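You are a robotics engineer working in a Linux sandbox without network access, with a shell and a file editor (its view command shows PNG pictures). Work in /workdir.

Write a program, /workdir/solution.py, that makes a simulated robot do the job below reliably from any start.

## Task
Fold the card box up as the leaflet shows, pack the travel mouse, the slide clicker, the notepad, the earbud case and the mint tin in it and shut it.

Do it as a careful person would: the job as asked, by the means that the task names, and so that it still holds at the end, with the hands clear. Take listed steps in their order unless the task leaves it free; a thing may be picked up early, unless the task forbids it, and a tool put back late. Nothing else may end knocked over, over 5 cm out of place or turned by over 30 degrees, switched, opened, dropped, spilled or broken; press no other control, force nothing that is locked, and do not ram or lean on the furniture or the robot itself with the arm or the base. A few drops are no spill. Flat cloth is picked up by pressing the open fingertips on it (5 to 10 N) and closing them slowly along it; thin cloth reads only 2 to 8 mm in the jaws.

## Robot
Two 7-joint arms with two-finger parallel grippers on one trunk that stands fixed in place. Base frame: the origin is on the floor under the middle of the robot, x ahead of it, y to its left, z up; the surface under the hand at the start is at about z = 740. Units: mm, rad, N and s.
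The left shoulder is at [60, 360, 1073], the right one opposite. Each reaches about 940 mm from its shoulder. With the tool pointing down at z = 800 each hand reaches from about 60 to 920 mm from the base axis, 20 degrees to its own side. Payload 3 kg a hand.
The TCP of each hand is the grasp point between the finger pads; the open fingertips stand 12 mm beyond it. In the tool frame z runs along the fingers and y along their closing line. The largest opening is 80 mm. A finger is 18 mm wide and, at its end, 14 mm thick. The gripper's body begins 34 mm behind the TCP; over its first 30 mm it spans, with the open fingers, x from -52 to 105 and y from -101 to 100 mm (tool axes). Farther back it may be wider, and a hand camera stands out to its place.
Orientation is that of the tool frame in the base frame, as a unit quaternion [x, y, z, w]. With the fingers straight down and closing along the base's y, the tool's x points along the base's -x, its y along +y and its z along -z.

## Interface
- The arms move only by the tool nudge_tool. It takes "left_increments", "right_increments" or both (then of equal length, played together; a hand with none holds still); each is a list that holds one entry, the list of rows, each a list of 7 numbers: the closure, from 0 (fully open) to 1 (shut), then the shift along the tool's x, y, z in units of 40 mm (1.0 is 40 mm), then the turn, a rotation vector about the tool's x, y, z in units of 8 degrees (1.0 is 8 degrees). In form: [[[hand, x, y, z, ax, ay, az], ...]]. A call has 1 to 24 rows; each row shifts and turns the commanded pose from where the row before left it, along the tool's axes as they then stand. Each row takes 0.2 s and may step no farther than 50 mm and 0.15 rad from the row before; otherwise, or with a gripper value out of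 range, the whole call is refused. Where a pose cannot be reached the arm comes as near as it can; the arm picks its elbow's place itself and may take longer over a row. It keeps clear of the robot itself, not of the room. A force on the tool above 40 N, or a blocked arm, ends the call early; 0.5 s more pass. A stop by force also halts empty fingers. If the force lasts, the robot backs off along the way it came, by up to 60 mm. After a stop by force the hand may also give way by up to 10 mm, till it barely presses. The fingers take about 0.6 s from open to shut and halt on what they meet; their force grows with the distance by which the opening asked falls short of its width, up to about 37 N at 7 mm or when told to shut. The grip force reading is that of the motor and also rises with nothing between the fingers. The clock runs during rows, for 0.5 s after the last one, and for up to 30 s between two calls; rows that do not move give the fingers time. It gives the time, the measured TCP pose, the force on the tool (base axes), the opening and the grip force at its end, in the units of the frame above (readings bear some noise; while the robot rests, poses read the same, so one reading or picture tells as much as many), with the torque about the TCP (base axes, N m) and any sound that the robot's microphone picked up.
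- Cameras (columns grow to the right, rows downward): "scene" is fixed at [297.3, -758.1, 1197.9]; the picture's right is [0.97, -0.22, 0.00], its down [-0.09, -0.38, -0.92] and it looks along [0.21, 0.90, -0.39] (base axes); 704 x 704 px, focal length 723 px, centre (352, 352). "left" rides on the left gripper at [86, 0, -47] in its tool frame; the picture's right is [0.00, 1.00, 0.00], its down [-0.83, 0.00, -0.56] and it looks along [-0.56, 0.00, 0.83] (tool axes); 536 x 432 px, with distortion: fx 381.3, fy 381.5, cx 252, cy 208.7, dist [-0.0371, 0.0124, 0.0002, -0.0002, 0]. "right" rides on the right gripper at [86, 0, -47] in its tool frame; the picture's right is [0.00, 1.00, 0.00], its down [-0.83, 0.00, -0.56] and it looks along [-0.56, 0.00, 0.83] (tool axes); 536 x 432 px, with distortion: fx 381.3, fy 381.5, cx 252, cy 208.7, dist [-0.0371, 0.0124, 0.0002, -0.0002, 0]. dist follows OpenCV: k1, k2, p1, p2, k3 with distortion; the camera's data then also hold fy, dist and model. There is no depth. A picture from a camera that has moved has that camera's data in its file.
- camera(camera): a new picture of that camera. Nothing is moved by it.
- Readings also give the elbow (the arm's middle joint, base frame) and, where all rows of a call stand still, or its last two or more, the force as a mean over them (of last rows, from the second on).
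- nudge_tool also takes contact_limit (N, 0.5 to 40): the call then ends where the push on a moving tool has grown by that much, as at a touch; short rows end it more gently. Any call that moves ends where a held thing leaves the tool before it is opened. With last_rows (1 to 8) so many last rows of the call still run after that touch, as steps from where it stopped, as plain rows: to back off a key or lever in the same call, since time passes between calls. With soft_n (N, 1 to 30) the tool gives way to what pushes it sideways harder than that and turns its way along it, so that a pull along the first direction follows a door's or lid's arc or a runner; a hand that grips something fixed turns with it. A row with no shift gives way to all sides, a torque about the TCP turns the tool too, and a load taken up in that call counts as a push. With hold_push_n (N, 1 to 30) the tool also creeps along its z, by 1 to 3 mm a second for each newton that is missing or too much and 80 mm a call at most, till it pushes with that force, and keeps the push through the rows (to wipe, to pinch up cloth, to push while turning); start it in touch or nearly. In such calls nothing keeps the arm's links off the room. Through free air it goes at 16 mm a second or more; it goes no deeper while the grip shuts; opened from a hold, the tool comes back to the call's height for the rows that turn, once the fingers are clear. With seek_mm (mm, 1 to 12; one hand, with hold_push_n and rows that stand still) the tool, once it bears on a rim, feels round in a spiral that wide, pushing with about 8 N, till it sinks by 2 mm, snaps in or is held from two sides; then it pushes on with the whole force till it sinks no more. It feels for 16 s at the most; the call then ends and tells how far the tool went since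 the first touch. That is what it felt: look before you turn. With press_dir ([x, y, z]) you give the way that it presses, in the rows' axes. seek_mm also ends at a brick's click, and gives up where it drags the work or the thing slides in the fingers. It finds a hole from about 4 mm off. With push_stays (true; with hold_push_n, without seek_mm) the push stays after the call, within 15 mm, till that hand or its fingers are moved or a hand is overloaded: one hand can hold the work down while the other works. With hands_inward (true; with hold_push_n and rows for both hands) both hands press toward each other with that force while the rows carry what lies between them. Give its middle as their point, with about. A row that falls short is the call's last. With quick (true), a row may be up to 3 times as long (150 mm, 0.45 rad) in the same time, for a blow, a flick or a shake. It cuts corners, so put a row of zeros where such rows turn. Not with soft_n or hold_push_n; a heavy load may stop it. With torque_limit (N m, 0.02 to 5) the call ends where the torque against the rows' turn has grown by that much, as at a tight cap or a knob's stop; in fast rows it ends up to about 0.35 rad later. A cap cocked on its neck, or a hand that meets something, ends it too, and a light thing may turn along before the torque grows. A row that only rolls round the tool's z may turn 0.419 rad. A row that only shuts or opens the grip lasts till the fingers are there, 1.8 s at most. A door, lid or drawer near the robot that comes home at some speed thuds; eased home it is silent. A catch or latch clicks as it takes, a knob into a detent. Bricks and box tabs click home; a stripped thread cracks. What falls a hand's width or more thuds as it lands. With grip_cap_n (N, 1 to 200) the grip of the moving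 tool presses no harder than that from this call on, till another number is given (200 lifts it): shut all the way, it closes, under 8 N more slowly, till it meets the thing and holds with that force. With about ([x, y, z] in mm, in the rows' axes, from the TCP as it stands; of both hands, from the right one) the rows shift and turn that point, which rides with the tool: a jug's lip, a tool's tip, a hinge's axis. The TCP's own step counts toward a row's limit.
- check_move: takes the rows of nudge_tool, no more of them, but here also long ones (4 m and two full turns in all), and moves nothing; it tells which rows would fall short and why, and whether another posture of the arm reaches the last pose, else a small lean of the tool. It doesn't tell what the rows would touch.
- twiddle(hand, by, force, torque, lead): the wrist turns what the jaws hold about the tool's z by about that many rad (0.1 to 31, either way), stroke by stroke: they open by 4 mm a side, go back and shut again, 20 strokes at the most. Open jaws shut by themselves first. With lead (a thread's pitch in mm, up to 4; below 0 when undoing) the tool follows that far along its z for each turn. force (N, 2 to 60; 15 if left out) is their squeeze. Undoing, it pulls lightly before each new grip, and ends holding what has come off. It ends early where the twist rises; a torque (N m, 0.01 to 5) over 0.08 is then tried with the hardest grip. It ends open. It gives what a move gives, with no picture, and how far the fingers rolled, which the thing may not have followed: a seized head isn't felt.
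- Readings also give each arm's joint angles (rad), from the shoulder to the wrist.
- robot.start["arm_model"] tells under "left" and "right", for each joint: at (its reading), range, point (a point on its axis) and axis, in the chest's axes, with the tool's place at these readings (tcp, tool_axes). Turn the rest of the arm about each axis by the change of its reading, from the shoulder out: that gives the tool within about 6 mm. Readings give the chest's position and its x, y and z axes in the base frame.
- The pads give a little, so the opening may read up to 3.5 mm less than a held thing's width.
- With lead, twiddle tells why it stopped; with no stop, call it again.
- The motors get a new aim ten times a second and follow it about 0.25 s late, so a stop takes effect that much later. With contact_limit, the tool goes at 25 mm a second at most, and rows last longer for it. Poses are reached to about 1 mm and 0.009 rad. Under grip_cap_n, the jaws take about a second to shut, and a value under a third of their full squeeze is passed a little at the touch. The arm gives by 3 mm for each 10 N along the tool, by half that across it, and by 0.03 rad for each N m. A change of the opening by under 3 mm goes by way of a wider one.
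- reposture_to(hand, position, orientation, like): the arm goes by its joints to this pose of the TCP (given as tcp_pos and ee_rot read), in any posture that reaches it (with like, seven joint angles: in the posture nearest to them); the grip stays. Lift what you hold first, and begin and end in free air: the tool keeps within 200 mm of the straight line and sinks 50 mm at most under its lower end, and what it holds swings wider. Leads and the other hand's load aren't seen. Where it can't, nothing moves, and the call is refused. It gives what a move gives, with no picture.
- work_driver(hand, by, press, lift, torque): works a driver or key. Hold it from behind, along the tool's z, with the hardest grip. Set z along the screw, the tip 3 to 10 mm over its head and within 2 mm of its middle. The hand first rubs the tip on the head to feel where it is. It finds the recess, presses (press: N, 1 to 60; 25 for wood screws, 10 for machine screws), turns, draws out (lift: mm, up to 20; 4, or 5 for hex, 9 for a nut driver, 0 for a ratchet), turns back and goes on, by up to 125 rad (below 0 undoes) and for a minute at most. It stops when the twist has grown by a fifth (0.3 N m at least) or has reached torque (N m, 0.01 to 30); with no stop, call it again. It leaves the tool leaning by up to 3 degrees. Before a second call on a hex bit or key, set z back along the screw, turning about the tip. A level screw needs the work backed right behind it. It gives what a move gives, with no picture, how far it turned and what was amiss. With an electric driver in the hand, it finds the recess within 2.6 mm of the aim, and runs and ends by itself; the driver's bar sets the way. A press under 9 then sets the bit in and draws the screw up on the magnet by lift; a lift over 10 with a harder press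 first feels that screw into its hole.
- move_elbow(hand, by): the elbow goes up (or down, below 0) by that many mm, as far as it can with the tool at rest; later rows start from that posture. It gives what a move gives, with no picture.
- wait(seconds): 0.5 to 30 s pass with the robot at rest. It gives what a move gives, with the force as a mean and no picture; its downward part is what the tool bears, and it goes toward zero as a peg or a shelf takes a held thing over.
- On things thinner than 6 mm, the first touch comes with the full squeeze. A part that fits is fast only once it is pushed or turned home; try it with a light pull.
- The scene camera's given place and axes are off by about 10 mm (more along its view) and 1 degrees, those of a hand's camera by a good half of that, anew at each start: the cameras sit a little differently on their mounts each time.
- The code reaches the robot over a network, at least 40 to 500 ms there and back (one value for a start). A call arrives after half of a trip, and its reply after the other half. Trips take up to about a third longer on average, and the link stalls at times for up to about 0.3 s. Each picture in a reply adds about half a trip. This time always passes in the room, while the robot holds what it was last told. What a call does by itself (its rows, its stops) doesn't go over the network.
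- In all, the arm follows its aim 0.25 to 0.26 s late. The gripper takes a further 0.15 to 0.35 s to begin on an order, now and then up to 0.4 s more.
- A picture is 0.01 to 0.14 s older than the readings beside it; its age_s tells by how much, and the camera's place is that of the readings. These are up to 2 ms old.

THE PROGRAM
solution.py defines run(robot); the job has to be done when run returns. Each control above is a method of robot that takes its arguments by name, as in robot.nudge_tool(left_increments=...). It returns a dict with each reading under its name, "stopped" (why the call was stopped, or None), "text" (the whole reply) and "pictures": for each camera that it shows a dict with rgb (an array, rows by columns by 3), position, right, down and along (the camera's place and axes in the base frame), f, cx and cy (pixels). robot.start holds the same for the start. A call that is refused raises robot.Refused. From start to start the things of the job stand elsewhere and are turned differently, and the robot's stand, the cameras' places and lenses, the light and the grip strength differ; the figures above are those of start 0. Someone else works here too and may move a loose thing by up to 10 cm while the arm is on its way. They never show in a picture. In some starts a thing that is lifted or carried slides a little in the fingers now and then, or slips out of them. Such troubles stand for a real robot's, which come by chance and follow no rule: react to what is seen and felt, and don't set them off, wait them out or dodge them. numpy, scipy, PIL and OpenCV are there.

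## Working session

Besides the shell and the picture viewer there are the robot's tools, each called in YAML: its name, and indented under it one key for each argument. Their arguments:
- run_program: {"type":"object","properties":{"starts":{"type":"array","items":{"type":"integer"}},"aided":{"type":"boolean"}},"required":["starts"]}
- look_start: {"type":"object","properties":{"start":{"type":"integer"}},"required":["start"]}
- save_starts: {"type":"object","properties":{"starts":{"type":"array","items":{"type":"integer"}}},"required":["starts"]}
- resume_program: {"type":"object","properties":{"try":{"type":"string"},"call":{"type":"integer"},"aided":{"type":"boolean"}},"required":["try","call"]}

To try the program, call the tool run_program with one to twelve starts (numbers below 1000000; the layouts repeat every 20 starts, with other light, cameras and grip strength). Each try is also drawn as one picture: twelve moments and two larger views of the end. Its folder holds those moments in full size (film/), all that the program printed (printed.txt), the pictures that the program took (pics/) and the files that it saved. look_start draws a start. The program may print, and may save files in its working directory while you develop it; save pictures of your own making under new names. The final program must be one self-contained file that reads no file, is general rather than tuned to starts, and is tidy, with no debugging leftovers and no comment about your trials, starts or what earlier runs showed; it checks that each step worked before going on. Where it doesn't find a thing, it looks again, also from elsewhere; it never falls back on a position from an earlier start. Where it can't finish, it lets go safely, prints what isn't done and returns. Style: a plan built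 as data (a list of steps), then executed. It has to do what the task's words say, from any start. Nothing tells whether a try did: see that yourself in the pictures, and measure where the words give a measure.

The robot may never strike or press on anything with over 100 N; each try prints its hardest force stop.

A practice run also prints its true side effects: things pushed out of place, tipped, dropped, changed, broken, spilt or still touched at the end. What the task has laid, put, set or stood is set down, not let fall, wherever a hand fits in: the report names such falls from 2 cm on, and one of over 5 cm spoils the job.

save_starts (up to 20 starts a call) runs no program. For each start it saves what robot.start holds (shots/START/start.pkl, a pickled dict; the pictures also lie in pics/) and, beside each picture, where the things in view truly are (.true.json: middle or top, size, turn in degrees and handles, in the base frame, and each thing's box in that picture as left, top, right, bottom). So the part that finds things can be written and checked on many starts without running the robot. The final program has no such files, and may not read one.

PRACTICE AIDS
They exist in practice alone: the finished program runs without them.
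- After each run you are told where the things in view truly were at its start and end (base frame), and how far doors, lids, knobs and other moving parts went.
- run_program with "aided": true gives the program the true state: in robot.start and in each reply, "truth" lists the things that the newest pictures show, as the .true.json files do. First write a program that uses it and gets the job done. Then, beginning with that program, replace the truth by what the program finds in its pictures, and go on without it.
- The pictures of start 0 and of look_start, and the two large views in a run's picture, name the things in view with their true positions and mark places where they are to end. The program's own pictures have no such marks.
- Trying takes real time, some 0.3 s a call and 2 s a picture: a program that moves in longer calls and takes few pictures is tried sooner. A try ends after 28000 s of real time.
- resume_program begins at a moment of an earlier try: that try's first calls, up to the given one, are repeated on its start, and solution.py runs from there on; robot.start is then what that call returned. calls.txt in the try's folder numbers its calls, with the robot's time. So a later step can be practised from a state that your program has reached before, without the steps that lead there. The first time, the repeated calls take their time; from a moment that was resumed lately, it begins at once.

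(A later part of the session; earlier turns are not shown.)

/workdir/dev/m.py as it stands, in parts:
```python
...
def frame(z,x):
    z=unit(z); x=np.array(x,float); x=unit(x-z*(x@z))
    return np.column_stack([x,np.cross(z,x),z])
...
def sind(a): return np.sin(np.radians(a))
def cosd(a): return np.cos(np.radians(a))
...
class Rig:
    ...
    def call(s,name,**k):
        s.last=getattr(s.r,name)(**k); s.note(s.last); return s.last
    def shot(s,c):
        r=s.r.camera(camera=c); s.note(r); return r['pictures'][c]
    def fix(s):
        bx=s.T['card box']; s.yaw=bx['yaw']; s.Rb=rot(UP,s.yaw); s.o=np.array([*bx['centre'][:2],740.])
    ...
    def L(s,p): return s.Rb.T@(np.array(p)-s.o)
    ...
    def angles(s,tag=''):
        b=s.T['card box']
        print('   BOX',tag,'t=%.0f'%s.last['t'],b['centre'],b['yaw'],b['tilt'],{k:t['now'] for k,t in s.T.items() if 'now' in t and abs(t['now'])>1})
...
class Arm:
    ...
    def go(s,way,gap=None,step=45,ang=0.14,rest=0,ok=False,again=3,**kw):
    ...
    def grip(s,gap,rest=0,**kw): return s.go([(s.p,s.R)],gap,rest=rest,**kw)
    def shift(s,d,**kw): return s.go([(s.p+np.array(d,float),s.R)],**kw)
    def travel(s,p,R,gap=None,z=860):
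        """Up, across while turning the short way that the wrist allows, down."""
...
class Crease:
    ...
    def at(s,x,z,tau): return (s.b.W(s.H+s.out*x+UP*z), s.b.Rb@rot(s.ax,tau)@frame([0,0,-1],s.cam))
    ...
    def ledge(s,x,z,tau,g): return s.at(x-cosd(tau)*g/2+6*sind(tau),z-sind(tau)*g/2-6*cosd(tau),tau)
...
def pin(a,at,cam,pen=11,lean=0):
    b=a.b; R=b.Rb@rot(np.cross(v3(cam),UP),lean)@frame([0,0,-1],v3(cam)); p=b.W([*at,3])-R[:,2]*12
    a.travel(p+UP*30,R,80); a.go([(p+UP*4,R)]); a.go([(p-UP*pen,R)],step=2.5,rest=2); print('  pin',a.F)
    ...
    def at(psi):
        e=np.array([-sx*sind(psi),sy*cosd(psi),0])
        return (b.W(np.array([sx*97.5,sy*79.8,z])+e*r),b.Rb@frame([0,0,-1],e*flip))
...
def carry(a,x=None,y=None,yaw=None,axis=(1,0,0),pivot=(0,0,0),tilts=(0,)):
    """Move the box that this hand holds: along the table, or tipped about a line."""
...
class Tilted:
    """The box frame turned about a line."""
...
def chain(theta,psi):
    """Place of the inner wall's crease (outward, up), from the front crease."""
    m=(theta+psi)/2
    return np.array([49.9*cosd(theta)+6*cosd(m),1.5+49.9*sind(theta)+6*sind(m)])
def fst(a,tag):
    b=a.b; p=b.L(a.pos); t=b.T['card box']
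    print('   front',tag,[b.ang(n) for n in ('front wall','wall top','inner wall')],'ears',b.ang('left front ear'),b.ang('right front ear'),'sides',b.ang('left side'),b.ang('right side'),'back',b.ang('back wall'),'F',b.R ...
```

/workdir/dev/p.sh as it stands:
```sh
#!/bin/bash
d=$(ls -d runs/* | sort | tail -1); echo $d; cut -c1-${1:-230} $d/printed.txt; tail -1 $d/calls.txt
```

resume_program:
  try: "028_start10"
  call: 89
  aided: true

```text
start 10: the program ran to its end; ended at 237 s after 37 calls; force stops 0; side effects: desk box inner is still touched; desk box right side is still touched; desk box right front ear is still touched; picture: runs/029_start10/film.png
truly, at the start (base frame, mm): card box middle [549.0, 168.0, 741.0], turned 8.0 degrees; travel mouse middle [509.0, -123.0, 754.0], turned 71.0 degrees; card box inside top [548.0, 170.0, 743.0], turned 8.0 degrees; slide clicker middle [582.0, -250.0, 749.0], turned 136.0 degrees; notepad middle [680.0, -200.0, 750.0], turned -14.0 degrees; earbud case middle [647.0, -71.0, 751.0], turned 41.0 degrees; mint tin middle [770.0, -204.0, 749.0], turned 34.0 degrees; blue bag roll middle [505.0, -375.0, 822.0], turned -90.0 degrees; black bag roll middle [600.0, -375.0, 822.0], turned -90.0 degrees; green bag roll middle [695.0, -375.0, 822.0], turned -90.0 degrees; rod middle [600.0, -463.0, 760.0], turned -90.0 degrees; card box right side middle [668.0, 185.0, 741.0], turned to 0.0 degrees (shut 90.0, open 0.0); card box back wall middle [533.0, 273.0, 741.0], turned to -0.0 degrees (shut 90.0, open 0.0); card box front wall middle [564.0, 63.0, 741.0], turned to -0.0 degrees (shut 90.0, open 0.0); card box right back ear middle [653.0, 290.0, 741.0], turned to 0.0 degrees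 (shut 90.0, open 0.0); card box right front ear middle [684.0, 79.0, 741.0], turned to -0.0 degrees (shut 90.0, open 0.0)
truly, at the end (base frame, mm): card box middle [518.0, 269.0, 774.0], turned 0.0 degrees; travel mouse middle [509.0, -123.0, 754.0], turned 71.0 degrees; card box inside top [517.0, 271.0, 776.0], turned 0.0 degrees; slide clicker middle [582.0, -250.0, 749.0], turned 136.0 degrees; notepad middle [680.0, -200.0, 750.0], turned -14.0 degrees; earbud case middle [647.0, -71.0, 751.0], turned 41.0 degrees; card box right side middle [603.0, 269.0, 824.0], turned to 91.7 degrees (shut 90.0, open 0.0); card box right front ear middle [575.0, 189.0, 815.0], turned to 86.8 degrees (shut 90.0, open 0.0); card box wall top middle [517.0, 135.0, 776.0], turned to 0.3 degrees (shut 90.0, open 0.0); card box inner wall middle [517.0, 108.0, 778.0], turned to 0.3 degrees (shut 90.0, open 0.0); card box right back ear middle [577.0, 351.0, 816.0], turned to 83.3 degrees (shut 90.0, open 0.0); card box front wall middle [518.0, 163.0, 775.0], turned to 1.9 degrees (shut 90.0, open 0.0); card box back wall middle [518.0, 375.0, 774.0], turned to 0.6 degrees (shut 90.0, open 0.0); card box left front ear middle [444.0, 187.0, 781.0], turned to 82.8 degrees (shut 90.0, open 0.0); card box left back ear middle [442.0, 350.0, 780.0], turned to 83.5 degrees (shut 90.0, open 0.0); card box right lid wing middle [624.0, 480.0, 806.0], turned to 0.7 degrees (shut 90.0, open 0.0)
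truly, parts that move: card box right side turns from 90 (shut) to 0 (open) degrees: 0 at the start, 0 to 148.3 on the way, 91.7 at the end; card box back wall turns from 90 (shut) to 0 (open) degrees: -0 at the start, -2.2 to 0.6 on the way, 0.6 at the end; card box front wall turns from 90 (shut) to 0 (open) degrees: -0 at the start, -0.5 to 1.9 on the way, 1.9 at the end; card box right back ear turns from 90 (shut) to 0 (open) degrees: 0 at the start, -28.3 to 147.6 on the way, 83.3 at the end; card box right front ear turns from 90 (shut) to 0 (open) degrees: -0 at the start, -27.9 to 146.4 on the way, 86.8 at the end; card box left side turns from 90 (shut) to 0 (open) degrees: 81.8 at the start, 81.8 to 90.5 on the way, 86.3 at the end; card box left front ear turns from 90 (shut) to 0 (open) degrees: -11.7 at the start, -11.7 to 146.5 on the way, 82.8 at the end; card box left back ear turns from 90 (shut) to 0 (open) degrees: -11.5 at the start, -11.5 to 147.6 on the way, 83.5 at the end
  pin [-4.1 -6.3 19.2]
   right back ear held -5.2 side 89.7 F [-0.9  0.2 -0. ] Mz -0.11 gap 2.7 box [1. 1. 2.] 0.0 q7 -1.55
   right back ear 120 120.4 side 90.1 F [-5.1 -2.3  3.1] Mz 0.0 gap 2.7 box [3. 2. 2.] 0.0 q7 0.41
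   right back ear top 147.5 side 89.2 F [-5.9  1.4  4.8] Mz -0.81 gap 2.8 box [3. 3. 1.] 0.0 q7 0.87
   right back ear back 90.6 side 90.1 F [-2.7 -0.1  2.3] Mz 0.01 gap 2.5 box [3. 3. 2.] 0.0 q7 -0.08
   right back ear open 83.5 side 88.4 F [ 0.3 -0.1  0. ] Mz 0.03 gap 29.6 box [3. 3. 2.] 0.0 q7 -0.08
   right back ear SET 83.5 side 88.4 F [-0.1  0.2 -0.7] Mz 0.01 gap 29.6 box [3. 3. 2.] 0.0 q7 -0.04
   left back ear held -4.7 side 89.5 F [ 1.3 -0.7  0.2] Mz 0.09 gap 2.7 box [0. 4. 2.] 1.0 q7 1.35
   left back ear 120 120.8 side 89.9 F [ 1.1 -2.2  0.4] Mz 0.07 gap 2.7 box [0. 4. 2.] 1.0 q7 -0.24
   left back ear top 147.5 side 88.6 F [ 4.   2.  -0.5] Mz 0.79 gap 2.8 box [0. 4. 2.] 1.0 q7 -0.58
   left back ear back 90.9 side 89.6 F [0.4 0.5 3.3] Mz -0.01 gap 2.5 box [0. 4. 1.] 1.0 q7 0.13
   left back ear open 83.5 side 86.6 F [0.3 0.3 0.8] Mz -0.02 gap 29.5 box [0. 4. 2.] 1.0 q7 0.13
   left back ear SET 83.5 side 86.6 F [ 0.8  0.4 -0.2] Mz -0.02 gap 29.5 box [0. 4. 2.] 1.0 q7 0.18
   BOX  t=217 [526.0, 172.0, 742.0] 1.0 0 {'right front ear': 82.7, 'right side': 88.3, 'left front ear': 82.8, 'right back ear': 83.5, 'left back ear': 83.5, 'left side': 86.6}
   BOX carried t=227 [524.0, 269.0, 741.0] 1.0 0 {'right front ear': 82.7, 'right side': 89.7, 'left front ear': 82.8, 'right back ear': 83.5, 'left back ear': 83.5, 'left side': 86.5}
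   BOX propped t=229 [518.0, 269.0, 775.0] 0.0 16 {'right front ear': 82.7, 'right side': 91.6, 'left front ear': 82.8, 'right back ear': 83.5, 'left back ear': 83.5, 'left side': 86.3}
inner wall [  -6. -162.   35.] [  -6. -138.   35.]
front wall [  -7. -107.   35.] [ -7. -83.  35.]
wall top [  -6. -135.   35.] [  -6. -132.   35.]
   front beside [0.0, -0.3, 0.3] ears 82.8 82.7 sides 86.3 91.7 back 0.6 F [ 0.2  0.  -0.5] gap 79.8 tcp [  51.8 -160.3   47.7] box [-7. -1. 34.] 0.0 16 
   front hooked [1.9, 0.3, 0.3] ears 82.8 86.8 sides 86.3 91.7 back 0.6 F [-0.6  0.8 -0.4] gap 79.8 tcp [  45.7 -137.4   63.9] box [-7. -1. 34.] 0.0 16
```

```bash
cd /workdir && dev/p.sh
```

```text
runs/029_start10
  pin [-4.1 -6.3 19.2]
   right back ear held -5.2 side 89.7 F [-0.9  0.2 -0. ] Mz -0.11 gap 2.7 box [1. 1. 2.] 0.0 q7 -1.55
   right back ear 120 120.4 side 90.1 F [-5.1 -2.3  3.1] Mz 0.0 gap 2.7 box [3. 2. 2.] 0.0 q7 0.41
   right back ear top 147.5 side 89.2 F [-5.9  1.4  4.8] Mz -0.81 gap 2.8 box [3. 3. 1.] 0.0 q7 0.87
   right back ear back 90.6 side 90.1 F [-2.7 -0.1  2.3] Mz 0.01 gap 2.5 box [3. 3. 2.] 0.0 q7 -0.08
   right back ear open 83.5 side 88.4 F [ 0.3 -0.1  0. ] Mz 0.03 gap 29.6 box [3. 3. 2.] 0.0 q7 -0.08
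   right back ear SET 83.5 side 88.4 F [-0.1  0.2 -0.7] Mz 0.01 gap 29.6 box [3. 3. 2.] 0.0 q7 -0.04
   left back ear held -4.7 side 89.5 F [ 1.3 -0.7  0.2] Mz 0.09 gap 2.7 box [0. 4. 2.] 1.0 q7 1.35
   left back ear 120 120.8 side 89.9 F [ 1.1 -2.2  0.4] Mz 0.07 gap 2.7 box [0. 4. 2.] 1.0 q7 -0.24
   left back ear top 147.5 side 88.6 F [ 4.   2.  -0.5] Mz 0.79 gap 2.8 box [0. 4. 2.] 1.0 q7 -0.58
   left back ear back 90.9 side 89.6 F [0.4 0.5 3.3] Mz -0.01 gap 2.5 box [0. 4. 1.] 1.0 q7 0.13
   left back ear open 83.5 side 86.6 F [0.3 0.3 0.8] Mz -0.02 gap 29.5 box [0. 4. 2.] 1.0 q7 0.13
   left back ear SET 83.5 side 86.6 F [ 0.8  0.4 -0.2] Mz -0.02 gap 29.5 box [0. 4. 2.] 1.0 q7 0.18
   BOX  t=217 [526.0, 172.0, 742.0] 1.0 0 {'right front ear': 82.7, 'right side': 88.3, 'left front ear': 82.8, 'right back ear': 83.5, 'left back ear': 83.5, 'left side': 86.6}
   BOX carried t=227 [524.0, 269.0, 741.0] 1.0 0 {'right front ear': 82.7, 'right side': 89.7, 'left front ear': 82.8, 'right back ear': 83.5, 'left back ear': 83.5, 'left side': 86.5}
   BOX propped t=229 [518.0, 269.0, 775.0] 0.0 16 {'right front ear': 82.7, 'right side': 91.6, 'left front ear': 82.8, 'right back ear': 83.5, 'left back ear': 83.5, 'left side': 86.3}
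inner wall [  -6. -162.   35.] [  -6. -138.   35.]
front wall [  -7. -107.   35.] [ -7. -83.  35.]
wall top [  -6. -135.   35.] [  -6. -132.   35.]
   front beside [0.0, -0.3, 0.3] ears 82.8 82.7 sides 86.3 91.7 back 0.6 F [ 0.2  0.  -0.5] gap 79.8 tcp [  51.8 -160.3   47.7] box [-7. -1. 34.] 0.0 16 
   front hooked [1.9, 0.3, 0.3] ears 82.8 86.8 sides 86.3 91.7 back 0.6 F [-0.6  0.8 -0.4] gap 79.8 tcp [  45.7 -137.4   63.9] box [-7. -1. 34.] 0.0 16 
126 237.0 s camera
```

```bash
cd /workdir && ls runs/029_start10/pics | tail -5; cat > dev/crop.py <<'E'
import sys,glob
from PIL import Image
# crop.py out x0 y0 x1 y1 scale files...
out=sys.argv[1]; x0,y0,x1,y1=map(int,sys.argv[2:6]); sc=float(sys.argv[6]); fs=sys.argv[7:]
ims=[Image.open(f).convert('RGB').crop((x0,y0,x1,y1)) for f in fs]
ims=[i.resize((int(i.width*sc),int(i.height*sc)),Image.LANCZOS) for i in ims]
n=len(ims); c=min(n,max(1,1600//ims[0].width)); r=(n+c-1)//c
W=Image.new('RGB',(c*ims[0].width,r*ims[0].height))
for k,i in enumerate(ims): W.paste(i,((k%c)*i.width,(k//c)*i.height))
W.save(out)
E
python dev/crop.py pics/t.png 120 230 520 560 2 $(ls runs/029_start10/pics/*scene.png | tail -2)
```

```text
154_right.png
155_scene.json
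155_scene.png
158_scene.json
158_scene.png
```

View /workdir/pics/t.png

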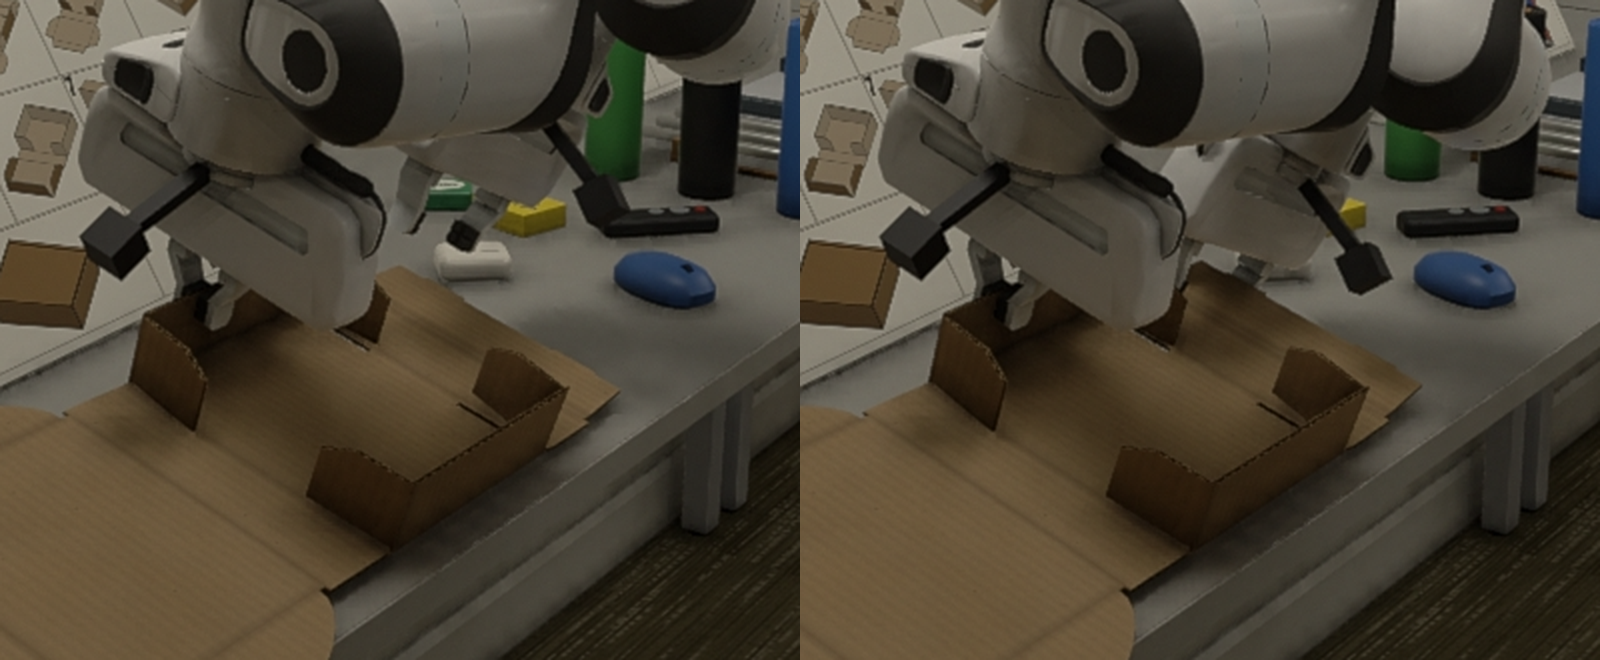

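```bash
cd /workdir && sed -n 112,126p runs/029_start10/calls.txt; cat >> dev/m.py <<'E'
def roll_in(a,X=0,r=36):
    b=a.b; g=Crease(b,'front wall',(X,-81.5),(0,-1),(-1,0),50)
    def pose(theta,psi,tau,gap,pen=0,r=r):
        h=chain(theta,psi); c=h+r*np.array([cosd(psi),sind(psi)])+(1.5-pen)*np.array([sind(psi),-cosd(psi)])
        yo=np.array([cosd(tau),sind(tau)]); up=np.array([-sind(tau),cosd(tau)])
        back=14 if psi<180+tau else 0
        t=c+yo*(gap/2+back)+up*12.2
        return (*g.at(t[0],t[1],tau),gap)
    return pose
E
cat > dev/e.py <<'E'
def run(robot):
    b=Rig(robot); L,R=b.arm['left'],b.arm['right']
    try:
        b.shot('scene'); b.fix(); edge=405
        L.held=(b.L(L.p),b.Rb.T@L.R)
        carry(L,axis=(0,1,0),pivot=(-130,0,0),tilts=(-6,-12,-17)); b.angles('propped')
        for n in ('inner wall','front wall','wall top'): print(n,b.L(b.T[n]['centre']),b.L(b.T[n]['pivot']))
        t=Tilted(b,(0,1,0),(-130,0,0),-17); X=15
        f=Crease(t,'inner wall',(X,-137.4),(0,-1),(-1,0),48)
        R.travel(*f.ledge(62,50,-25,74),74); b.shot('right'); b.shot('scene')
        R.go([f.ledge(62,-10,-25,74)],step=15); fst(R,'beside')
        R.go([f.ledge(39,-10,-25,74),f.ledge(39,6,-25,74)],step=8); fst(R,'hooked')
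        L.grip(60); fst(R,'freed'); R.grip(0); fst(R,'clasped'); b.shot('scene')
        L.shift(UP*40); L.travel(b.W([0,220,140]),b.Rb@frame([0,0,-1],[0,1,0]),80)
        f=Crease(b,'inner wall',(X,-137.4),(0,-1),(-1,0),48)
        R.go([f.at(0,50,0)],step=8,ang=0.07,rest=1); fst(R,'level')
        R.go([f.at(0,10,0)],step=5,contact_limit=7,ok=True); fst(R,'seat'); r=b.L(R.pos)[2]-1.5-4; print(r)
        b.fix(); pin(L,(0,200),(0,1),pen=9); b.fix(); fst(R,'pinned')
        g=Crease(b,'front wall',(b.L(R.pos)[0],-81.5),(0,-1),(-1,0),50)
        def held(theta,psi):
            c=chain(theta,psi)+r*np.array([cosd(psi),sind(psi)]); return g.at(c[0],c[1],psi-90)
        psi=lambda th:90+max(0,th-20)*0.45
        for ths in ((10,20,30),(40,50,60),(70,80),(86,90)):
            R.go([held(th,psi(th)) for th in ths],rest=1); fst(R,'th%d'%ths[-1])
        b.shot('scene'); b.call('wait',seconds=3)
        R.go([held(th,p) for th,p in ((80,112),(70,103),(60,94),(52,86))],rest=1); fst(R,'back')
        R.grip(30); fst(R,'open'); R.shift(-R.R[:,2]*40); fst(R,'free'); b.shot('scene')
    except Stop: b.angles('STOP')
E
cat dev/m.py dev/e.py > solution.py
```

```text
112 213.3 s nudge_tool
113 214.6 s nudge_tool
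114 215.6 s nudge_tool
115 216.7 s nudge_tool
116 220.2 s nudge_tool
117 221.7 s nudge_tool
118 223.0 s nudge_tool
119 226.6 s nudge_tool
120 228.8 s nudge_tool
121 232.4 s nudge_tool
122 232.7 s camera
123 233.0 s camera
124 234.8 s nudge_tool
125 236.7 s nudge_tool
126 237.0 s camera
```

resume_program:
  try: "029_start10"
  call: 119
  aided: true

```text
start 10: the program ran to its end; ended at 258 s after 21 calls; force stops 0; side effects: desk box inner is still touched; desk box lid is still touched; picture: runs/030_start10/film.png
truly, at the start (base frame, mm): card box middle [549.0, 168.0, 741.0], turned 8.0 degrees; travel mouse middle [509.0, -123.0, 754.0], turned 71.0 degrees; card box inside top [548.0, 170.0, 743.0], turned 8.0 degrees; slide clicker middle [582.0, -250.0, 749.0], turned 136.0 degrees; notepad middle [680.0, -200.0, 750.0], turned -14.0 degrees; earbud case middle [647.0, -71.0, 751.0], turned 41.0 degrees; mint tin middle [770.0, -204.0, 749.0], turned 34.0 degrees; blue bag roll middle [505.0, -375.0, 822.0], turned -90.0 degrees; black bag roll middle [600.0, -375.0, 822.0], turned -90.0 degrees; green bag roll middle [695.0, -375.0, 822.0], turned -90.0 degrees; rod middle [600.0, -463.0, 760.0], turned -90.0 degrees; card box right side middle [668.0, 185.0, 741.0], turned to 0.0 degrees (shut 90.0, open 0.0); card box back wall middle [533.0, 273.0, 741.0], turned to -0.0 degrees (shut 90.0, open 0.0); card box front wall middle [564.0, 63.0, 741.0], turned to -0.0 degrees (shut 90.0, open 0.0); card box right back ear middle [653.0, 290.0, 741.0], turned to 0.0 degrees (shut 90.0, open 0.0); card box right front ear middle [684.0, 79.0, 741.0], turned to -0.0 degrees (shut 90.0, open 0.0)
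truly, at the end (base frame, mm): card box middle [524.0, 271.0, 741.0], turned 0.0 degrees; travel mouse middle [509.0, -123.0, 754.0], turned 71.0 degrees; slide clicker middle [582.0, -250.0, 749.0], turned 136.0 degrees; notepad middle [680.0, -200.0, 750.0], turned -14.0 degrees; earbud case middle [647.0, -71.0, 751.0], turned 41.0 degrees; mint tin middle [770.0, -204.0, 749.0], turned 34.0 degrees; card box lid middle [524.0, 478.0, 741.0], turned to 0.0 degrees (shut 90.0, open 0.0); card box inner wall middle [524.0, 184.0, 816.0], turned to 32.2 degrees (shut 90.0, open 0.0); card box wall top middle [524.0, 173.0, 791.0], turned to 13.2 degrees (shut 90.0, open 0.0); card box front wall middle [524.0, 181.0, 765.0], turned to 71.2 degrees (shut 90.0, open 0.0); card box right front ear middle [593.0, 191.0, 768.0], turned to 86.9 degrees (shut 90.0, open 0.0); card box back wall middle [524.0, 377.0, 741.0], turned to -0.0 degrees (shut 90.0, open 0.0); card box left front ear middle [454.0, 191.0, 769.0], turned to 86.4 degrees (shut 90.0, open 0.0); card box lid flap middle [524.0, 575.0, 741.0], turned to 0.1 degrees (shut 90.0, open 0.0); card box right lid wing middle [635.0, 482.0, 742.0], turned to 1.4 degrees (shut 90.0, open 0.0); card box left lid wing middle [413.0, 481.0, 742.0], turned to 0.3 degrees (shut 90.0, open 0.0)
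truly, parts that move: card box right side turns from 90 (shut) to 0 (open) degrees: 0 at the start, 0 to 90.1 on the way, 88.1 at the end; card box back wall turns from 90 (shut) to 0 (open) degrees: -0 at the start, -1.1 to 3 on the way, -0 at the end; card box front wall turns from 90 (shut) to 0 (open) degrees: -0 at the start, -0.5 to 71.2 on the way, 71.2 at the end; card box right back ear turns from 90 (shut) to 0 (open) degrees: 0 at the start, 0 to 83.3 on the way, 82.9 at the end; card box right front ear turns from 90 (shut) to 0 (open) degrees: -0 at the start, -0 to 86.9 on the way, 86.9 at the end; card box lid turns from 90 (shut) to 0 (open) degrees: 0.8 at the start, -0 to 0.8 on the way, 0 at the end; card box lid flap turns from 90 (shut) to 0 (open) degrees: 0.1 at the start, 0.1 to 0.1 on the way, 0.1 at the end; card box wall top turns from 90 (shut) to 0 (open) degrees: -0 at the start, -0.3 to 27.2 on the way, 13.2 at the end
   BOX propped t=229 [518.0, 270.0, 776.0] 0.0 17 {'right side': 89.6, 'right front ear': 82.7, 'left back ear': 83.5, 'left side': 86.5, 'left front ear': 82.8, 'right back ear': 83.3}
inner wall [  -5. -161.   35.] [  -5. -137.   36.]
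front wall [  -5. -106.   36.] [ -6. -81.  36.]
wall top [  -5. -134.   36.] [  -5. -130.   36.]
   front beside [0.0, -0.3, 0.3] ears 82.8 82.7 sides 86.5 89.8 back -0.1 F [-0.5  0.2  0.8] gap 74.0 tcp [   6.7 -161.7   41.8] box [-6.  1. 36.] 0.0 17 
   front hooked [4.4, 1.5, 1.1] ears 82.8 82.7 sides 86.5 90.0 back -0.5 F [ 1.   0.2 -0.1] gap 74.1 tcp [   3.7 -139.7   56.6] box [-6.  0. 37.] 0.0 17 
   front freed [2.5, 1.7, 1.2] ears 82.8 82.7 sides 86.5 88.4 back 3.0 F [ 0.1  0.2 -0.2] gap 74.0 tcp [   3.8 -139.3   57.6] box [-7. -1. 22.] 0.0 8 
   front clasped [13.7, 23.2, 25.4] ears 82.3 82.3 sides 85.9 88.1 back 2.5 F [-0.1 -0.2 -0.1] gap 2.8 tcp [   3.9 -139.3   57.8] box [-25.   3.  10.] 6.0 4 
   front level [1.0, 27.2, 61.5] ears 82.3 82.3 sides 85.9 88.1 back 1.7 F [-2.1  0.3  4.5] gap 2.5 tcp [  15.  -135.7   51.7] box [-8.  1. 28.] 1.0 15 
  ! right stopped in row 6 (right hand): the force on the tool changed by as muc  err [-0.9  2.2 20.5]
   front seat [0.1, 22.0, 67.3] ears 82.3 82.3 sides 85.9 88.1 back 1.7 F [-1.  -0.2  2.9] gap 2.5 tcp [  14.1 -135.2   30.5] box [-1.  2.  2.] 0.0 0 
25.0
  pin [-8.2 -1.7 25.1]
   front pinned [0.8, 22.1, 65.9] ears 82.3 82.3 sides 85.9 88.1 back -0.1 F [0.8 1.2 2. ] gap 2.5 tcp [  15.  -137.6   31.2] box [0. 0. 1.] 0.0 0 
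   front th30 [14.9, 22.0, 56.0] ears 82.3 82.3 sides 85.9 88.1 back 3.0 F [  0.2 -10.    0.7] gap 2.4 tcp [  15.7 -130.    56.1] box [0. 0. 6.] 0.0 3 
   front th60 [53.8, 15.8, 38.6] ears 83.7 84.5 sides 85.9 88.1 back 0.2 F [ 1.2 -2.6 -0.6] gap 2.7 tcp [  16.2 -103.4   73.2] box [1. 1. 2.] 0.0 0 
   front th80 [71.2, 13.2, 32.2] ears 86.4 86.9 sides 85.9 88.1 back -0.0 F [ 0.7 -1.8  1.6] gap 2.7 tcp [ 16.  -85.1  78. ] box [1. 1. 1.] 0.0 0 
  ! right  right hand out of reach, approached as far as the arm can: row 1 (row 1: the arm is stretched; short by 7.0 mm and 0.052 rad) err [  1.  -18.3  -0.5]
   BOX STOP t=258 [524.0, 271.0, 741.0] 0.0 0 {'right side': 88.1, 'right front ear': 86.9, 'inner wall': 32.2, 'wall top': 13.2, 'front wall': 71.2, 'left back ear': 82.9, 'right lid wing': 1.4, 'left side': 85.9, 'left front ear': 86.4, 'right back ear': 82.9}
```

```bash
cd /workdir && dev/p.sh; d=$(ls -d runs/* | sort | tail -1); python dev/crop.py pics/t.png 120 230 520 560 1.3 $(ls $d/pics/*scene.png | tail -3)
```

```text
runs/030_start10
   BOX propped t=229 [518.0, 270.0, 776.0] 0.0 17 {'right side': 89.6, 'right front ear': 82.7, 'left back ear': 83.5, 'left side': 86.5, 'left front ear': 82.8, 'right back ear': 83.3}
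inner wall [  -5. -161.   35.] [  -5. -137.   36.]
front wall [  -5. -106.   36.] [ -6. -81.  36.]
wall top [  -5. -134.   36.] [  -5. -130.   36.]
   front beside [0.0, -0.3, 0.3] ears 82.8 82.7 sides 86.5 89.8 back -0.1 F [-0.5  0.2  0.8] gap 74.0 tcp [   6.7 -161.7   41.8] box [-6.  1. 36.] 0.0 17 
   front hooked [4.4, 1.5, 1.1] ears 82.8 82.7 sides 86.5 90.0 back -0.5 F [ 1.   0.2 -0.1] gap 74.1 tcp [   3.7 -139.7   56.6] box [-6.  0. 37.] 0.0 17 
   front freed [2.5, 1.7, 1.2] ears 82.8 82.7 sides 86.5 88.4 back 3.0 F [ 0.1  0.2 -0.2] gap 74.0 tcp [   3.8 -139.3   57.6] box [-7. -1. 22.] 0.0 8 
   front clasped [13.7, 23.2, 25.4] ears 82.3 82.3 sides 85.9 88.1 back 2.5 F [-0.1 -0.2 -0.1] gap 2.8 tcp [   3.9 -139.3   57.8] box [-25.   3.  10.] 6.0 4 
   front level [1.0, 27.2, 61.5] ears 82.3 82.3 sides 85.9 88.1 back 1.7 F [-2.1  0.3  4.5] gap 2.5 tcp [  15.  -135.7   51.7] box [-8.  1. 28.] 1.0 15 
  ! right stopped in row 6 (right hand): the force on the tool changed by as muc  err [-0.9  2.2 20.5]
   front seat [0.1, 22.0, 67.3] ears 82.3 82.3 sides 85.9 88.1 back 1.7 F [-1.  -0.2  2.9] gap 2.5 tcp [  14.1 -135.2   30.5] box [-1.  2.  2.] 0.0 0 
25.0
  pin [-8.2 -1.7 25.1]
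   front pinned [0.8, 22.1, 65.9] ears 82.3 82.3 sides 85.9 88.1 back -0.1 F [0.8 1.2 2. ] gap 2.5 tcp [  15.  -137.6   31.2] box [0. 0. 1.] 0.0 0 
   front th30 [14.9, 22.0, 56.0] ears 82.3 82.3 sides 85.9 88.1 back 3.0 F [  0.2 -10.    0.7] gap 2.4 tcp [  15.7 -130.    56.1] box [0. 0. 6.] 0.0 3 
   front th60 [53.8, 15.8, 38.6] ears 83.7 84.5 sides 85.9 88.1 back 0.2 F [ 1.2 -2.6 -0.6] gap 2.7 tcp [  16.2 -103.4   73.2] box [1. 1. 2.] 0.0 0 
   front th80 [71.2, 13.2, 32.2] ears 86.4 86.9 sides 85.9 88.1 back -0.0 F [ 0.7 -1.8  1.6] gap 2.7 tcp [ 16.  -85.1  78. ] box [1. 1. 1.] 0.0 0 
  ! right  right hand out of reach, approached as far as the arm can: row 1 (row 1: the arm is stretched; short by 7.0 mm and 0.052 rad) err [  1.  -18.3  -0.5]
   BOX STOP t=258 [524.0, 271.0, 741.0] 0.0 0 {'right side': 88.1, 'right front ear': 86.9, 'inner wall': 32.2, 'wall top': 13.2, 'front wall': 71.2, 'left back ear': 82.9, 'right lid wing': 1.4, 'left side': 85.9, 'left front ear
140 258.4 s nudge_tool
```

View /workdir/pics/t.png

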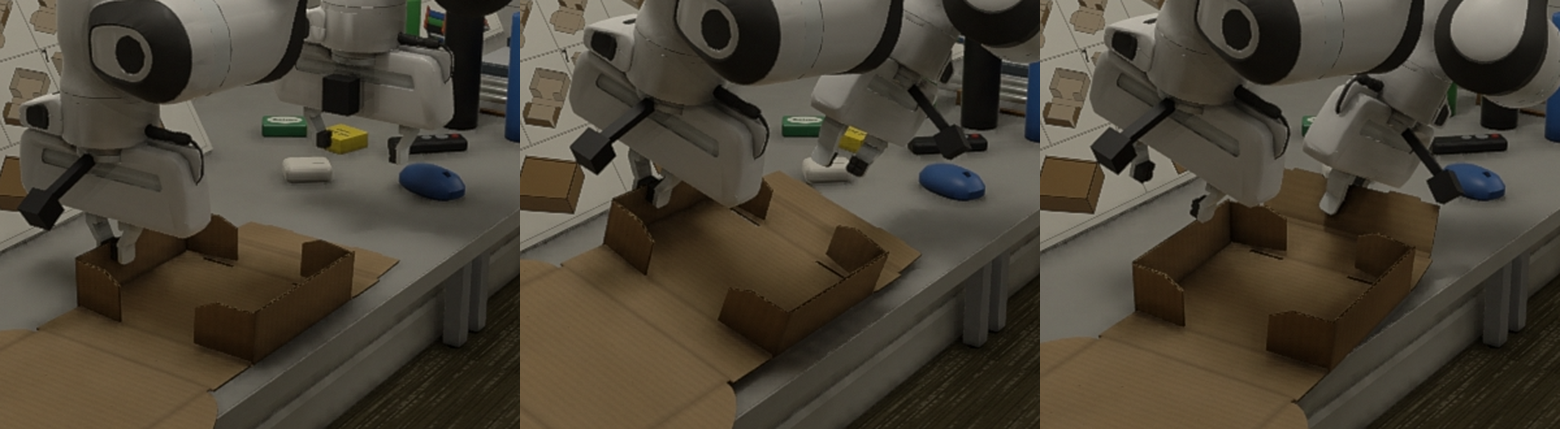

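```bash
cd /workdir && sed -n 126,140p runs/030_start10/calls.txt; cat > dev/e.py <<'E'
def run(robot):
    b=Rig(robot); L,R=b.arm['left'],b.arm['right']
    try:
        b.shot('scene'); b.fix(); edge=405
        r=b.L(R.pos)[2]-1.5-3; print(r)
        R.go([(R.p+np.array([-10,-140,0]),R.R)],step=12,rest=1); b.fix(); fst(R,'drawn')
        pin(L,(0,200),(0,1),pen=9); b.fix(); fst(R,'pinned')
        g=Crease(b,'front wall',(b.L(R.pos)[0],-81.5),(0,-1),(-1,0),50)
        def held(theta,psi,pen=0):
            c=chain(theta,psi)+r*np.array([cosd(psi),sind(psi)]); return g.at(c[0],c[1]-pen,psi-90)
        psi=lambda th:90+max(0,th-20)*0.5
        for ths in ((10,20,30),(40,50,60),(70,80),(88,96)):
            R.go([held(th,psi(th),2) for th in ths],rest=1); fst(R,'th%d'%ths[-1])
        b.shot('scene'); b.call('wait',seconds=3)
        R.go([held(th,p) for th,p in ((80,120),(70,112),(60,104),(52,96))],rest=1); fst(R,'back')
        R.grip(30); fst(R,'open'); R.shift(-R.R[:,2]*40); fst(R,'free'); b.shot('scene')
    except Stop: b.angles('STOP')
E
cat dev/m.py dev/e.py > solution.py
```

```text
126 237.1 s nudge_tool
127 238.8 s nudge_tool
128 240.8 s nudge_tool
129 241.0 s camera
130 242.0 s nudge_tool
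131 243.7 s nudge_tool
132 246.3 s nudge_tool
133 248.3 s nudge_tool
134 249.7 s nudge_tool
135 250.7 s nudge_tool
136 253.0 s nudge_tool
137 254.5 s nudge_tool
138 256.1 s nudge_tool
139 257.4 s nudge_tool
140 258.4 s nudge_tool
```

resume_program:
  try: "030_start10"
  call: 133
  aided: true

```text
start 10: the program ran to its end; ended at 273 s after 15 calls; force stops 0; side effects: desk box lid is still touched; picture: runs/031_start10/film.png
truly, at the start (base frame, mm): card box middle [549.0, 168.0, 741.0], turned 8.0 degrees; travel mouse middle [509.0, -123.0, 754.0], turned 71.0 degrees; card box inside top [548.0, 170.0, 743.0], turned 8.0 degrees; slide clicker middle [582.0, -250.0, 749.0], turned 136.0 degrees; notepad middle [680.0, -200.0, 750.0], turned -14.0 degrees; earbud case middle [647.0, -71.0, 751.0], turned 41.0 degrees; mint tin middle [770.0, -204.0, 749.0], turned 34.0 degrees; blue bag roll middle [505.0, -375.0, 822.0], turned -90.0 degrees; black bag roll middle [600.0, -375.0, 822.0], turned -90.0 degrees; green bag roll middle [695.0, -375.0, 822.0], turned -90.0 degrees; rod middle [600.0, -463.0, 760.0], turned -90.0 degrees; card box right side middle [668.0, 185.0, 741.0], turned to 0.0 degrees (shut 90.0, open 0.0); card box back wall middle [533.0, 273.0, 741.0], turned to -0.0 degrees (shut 90.0, open 0.0); card box front wall middle [564.0, 63.0, 741.0], turned to -0.0 degrees (shut 90.0, open 0.0); card box right back ear middle [653.0, 290.0, 741.0], turned to 0.0 degrees (shut 90.0, open 0.0); card box right front ear middle [684.0, 79.0, 741.0], turned to -0.0 degrees (shut 90.0, open 0.0)
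truly, at the end (base frame, mm): card box middle [514.0, 129.0, 742.0], turned 0.0 degrees; travel mouse middle [509.0, -123.0, 754.0], turned 71.0 degrees; card box inside top [514.0, 131.0, 743.0], turned 0.0 degrees; slide clicker middle [582.0, -250.0, 749.0], turned 136.0 degrees; notepad middle [680.0, -200.0, 750.0], turned -14.0 degrees; earbud case middle [647.0, -71.0, 751.0], turned 41.0 degrees; mint tin middle [770.0, -204.0, 749.0], turned 34.0 degrees; card box lid middle [515.0, 337.0, 741.0], turned to 0.1 degrees (shut 90.0, open 0.0); card box inner wall middle [514.0, 15.0, 809.0], turned to 33.3 degrees (shut 90.0, open 0.0); card box wall top middle [514.0, 14.0, 782.0], turned to 11.4 degrees (shut 90.0, open 0.0); card box back wall middle [515.0, 236.0, 741.0], turned to -0.1 degrees (shut 90.0, open 0.0); card box front wall middle [514.0, 32.0, 760.0], turned to 50.0 degrees (shut 90.0, open 0.0); card box right front ear middle [584.0, 47.0, 769.0], turned to 82.9 degrees (shut 90.0, open 0.0); card box lid flap middle [516.0, 433.0, 741.0], turned to 0.1 degrees (shut 90.0, open 0.0); card box left lid wing middle [405.0, 340.0, 742.0], turned to 0.3 degrees (shut 90.0, open 0.0); card box right lid wing middle [626.0, 339.0, 742.0], turned to 1.4 degrees (shut 90.0, open 0.0)
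truly, parts that move: card box right side turns from 90 (shut) to 0 (open) degrees: 0 at the start, 0 to 90 on the way, 88.1 at the end; card box back wall turns from 90 (shut) to 0 (open) degrees: -0 at the start, -0.5 to 3.3 on the way, -0.1 at the end; card box front wall turns from 90 (shut) to 0 (open) degrees: -0 at the start, -0 to 90.8 on the way, 50 at the end; card box right back ear turns from 90 (shut) to 0 (open) degrees: 0 at the start, 0 to 83.3 on the way, 82.9 at the end; card box right front ear turns from 90 (shut) to 0 (open) degrees: -0 at the start, -0 to 94.5 on the way, 82.9 at the end; card box inner wall turns from 90 (shut) to 0 (open) degrees: 0.3 at the start, 0.3 to 67.3 on the way, 33.3 at the end; card box wall top turns from 90 (shut) to 0 (open) degrees: -0.3 at the start, -0.3 to 27.2 on the way, 11.4 at the end; card box left back ear turns from 90 (shut) to 0 (open) degrees: 83.5 at the start, 82.9 to 83.5 on the way, 82.9 at the end
26.100000000000023
   front drawn [1.2, 22.0, 66.0] ears 82.3 82.3 sides 85.9 88.1 back None F [-0.7 -0.1  1.2] gap 2.6 tcp [  14.7 -137.3   32.4] box [0. 0. 3.] 0.0 1 
  pin [-5.2  0.1 24.7]
   front pinned [1.9, 22.0, 65.3] ears 82.3 82.3 sides 85.9 88.1 back -0.1 F [1.8 0.7 1.2] gap 2.6 tcp [  15.  -137.1   32. ] box [0. 0. 1.] 0.0 0 
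   front th30 [13.8, 22.0, 56.6] ears 82.3 82.3 sides 85.9 88.1 back 3.3 F [ 2.1 -7.3  1.1] gap 2.3 tcp [  15.  -130.5   56. ] box [0. 0. 6.] 0.0 3 
   front th60 [53.5, 16.4, 40.2] ears 83.7 84.5 sides 85.9 88.1 back 0.5 F [ 2.  -3.3  0.8] gap 2.3 tcp [  15.3 -103.4   73.8] box [1. 0. 2.] 0.0 1 
   front th80 [76.3, 12.9, 31.4] ears 87.3 87.7 sides 85.9 88.1 back -0.1 F [ 2.  -2.3  4.1] gap 2.3 tcp [ 15.3 -79.6  78.8] box [0. 0. 1.] 0.0 0 
   front th96 [90.8, 12.5, 26.3] ears 93.4 94.4 sides 85.9 88.1 back -0.1 F [-3.  -6.3  7.1] gap 2.3 tcp [ 15.5 -61.9  77.8] box [0. 0. 1.] 0.0 0 
   front back [51.3, 11.5, 33.4] ears 82.9 83.2 sides 85.9 88.1 back -0.1 F [ 3.3 -2.4  2. ] gap 2.3 tcp [  15.  -112.1   72.7] box [1. 0. 1.] 0.0 0 
   front open [50.0, 11.4, 33.3] ears 82.9 82.9 sides 85.9 88.1 back -0.1 F [ 0.5 -0.1  0.1] gap 29.7 tcp [  15.1 -112.    72.7] box [0. 0. 2.] 0.0 0 
   front free [50.0, 11.4, 33.3] ears 82.9 82.9 sides 85.9 88.1 back -0.1 F [ 0.7 -1.4 -0.8] gap 29.7 tcp [  17.  -107.7  113.3] box [0. 0. 2.] 0.0 0
```

```bash
cd /workdir; dev/p.sh 1 | tail -1; d=$(ls -d runs/* | sort | tail -1); tail -1 $d/calls.txt; python dev/crop.py pics/t.png 160 230 520 520 2 $(ls $d/pics/*scene.png | tail -2)
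```

```text
148 273.0 s camera
148 273.0 s camera
```

View /workdir/pics/t.png

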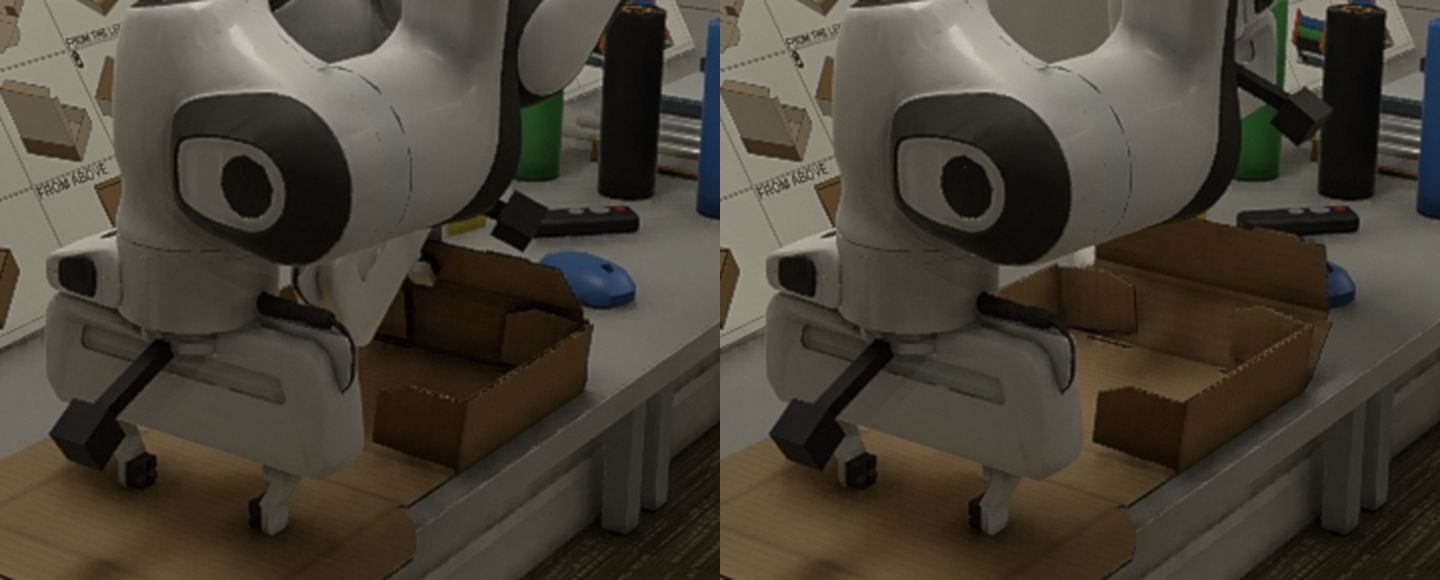

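```bash
cd /workdir && python - <<'E'
s=open('dev/m.py').read()
i=s.index('def roll_in(')
s=s[:i]+'''def roll_in(a,X=0,r=32):
    b=a.b; g=Crease(b,'front wall',(X,-81.5),(0,-1),(-1,0),50)
    def pose(theta,psi,tau,gap=None,pen=0,slack=1,lift=0):
        off=1.5-pen+max(0,14*sind(180+tau-psi))
        c=chain(theta,psi)+r*np.array([cosd(psi),sind(psi)])+off*np.array([sind(psi),-cosd(psi)])
        if gap is None: gap=(1.5+slack-c[0])/cosd(tau)
        t=c+np.array([cosd(tau),sind(tau)])*gap/2+np.array([-sind(tau),cosd(tau)])*12.2
        return (*g.at(t[0],t[1]+lift,tau),float(gap))
    p=pose(50,95,-10,62,-14,lift=45); a.travel(*p); a.go([pose(50,95,-10,62,-14)],step=15); fst(a,'before')
    a.go([pose(*k,62) for k in ((50,95,-10),(61,115,-15),(72,135,-20))],step=10,rest=1); fst(a,'135')
    a.go([pose(*k,62) for k in ((82,155,-25),(85,168,-25))],step=10,rest=1); fst(a,'168')
    a.go([pose(90,180,-25)],step=5,rest=2); fst(a,'180')
    a.go([pose(90,200,-22)],step=5,rest=2); fst(a,'200'); b.shot('scene')
    a.go([pose(90,220,-15)],step=5,rest=2); fst(a,'220')
    a.go([pose(90,238,-8)],step=5,rest=2); fst(a,'238')
    a.go([pose(90,254,0)],step=5,rest=2); fst(a,'254'); b.shot('scene')
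    a.go([pose(90,270,0,slack=0)[:2]],0,step=5,rest=3); fst(a,'270')
    a.grip(36); fst(a,'open'); a.shift(UP*60); b.shot('scene'); fst(a,'free')
'''
open('dev/m.py','w').write(s)
E
cat > dev/e.py <<'E'
def run(robot):
    b=Rig(robot); L,R=b.arm['left'],b.arm['right']
    try:
        b.fix(); roll_in(R)
    except Stop: b.angles('STOP')
E
cat dev/m.py dev/e.py > solution.py
```

```text
(no output)
```

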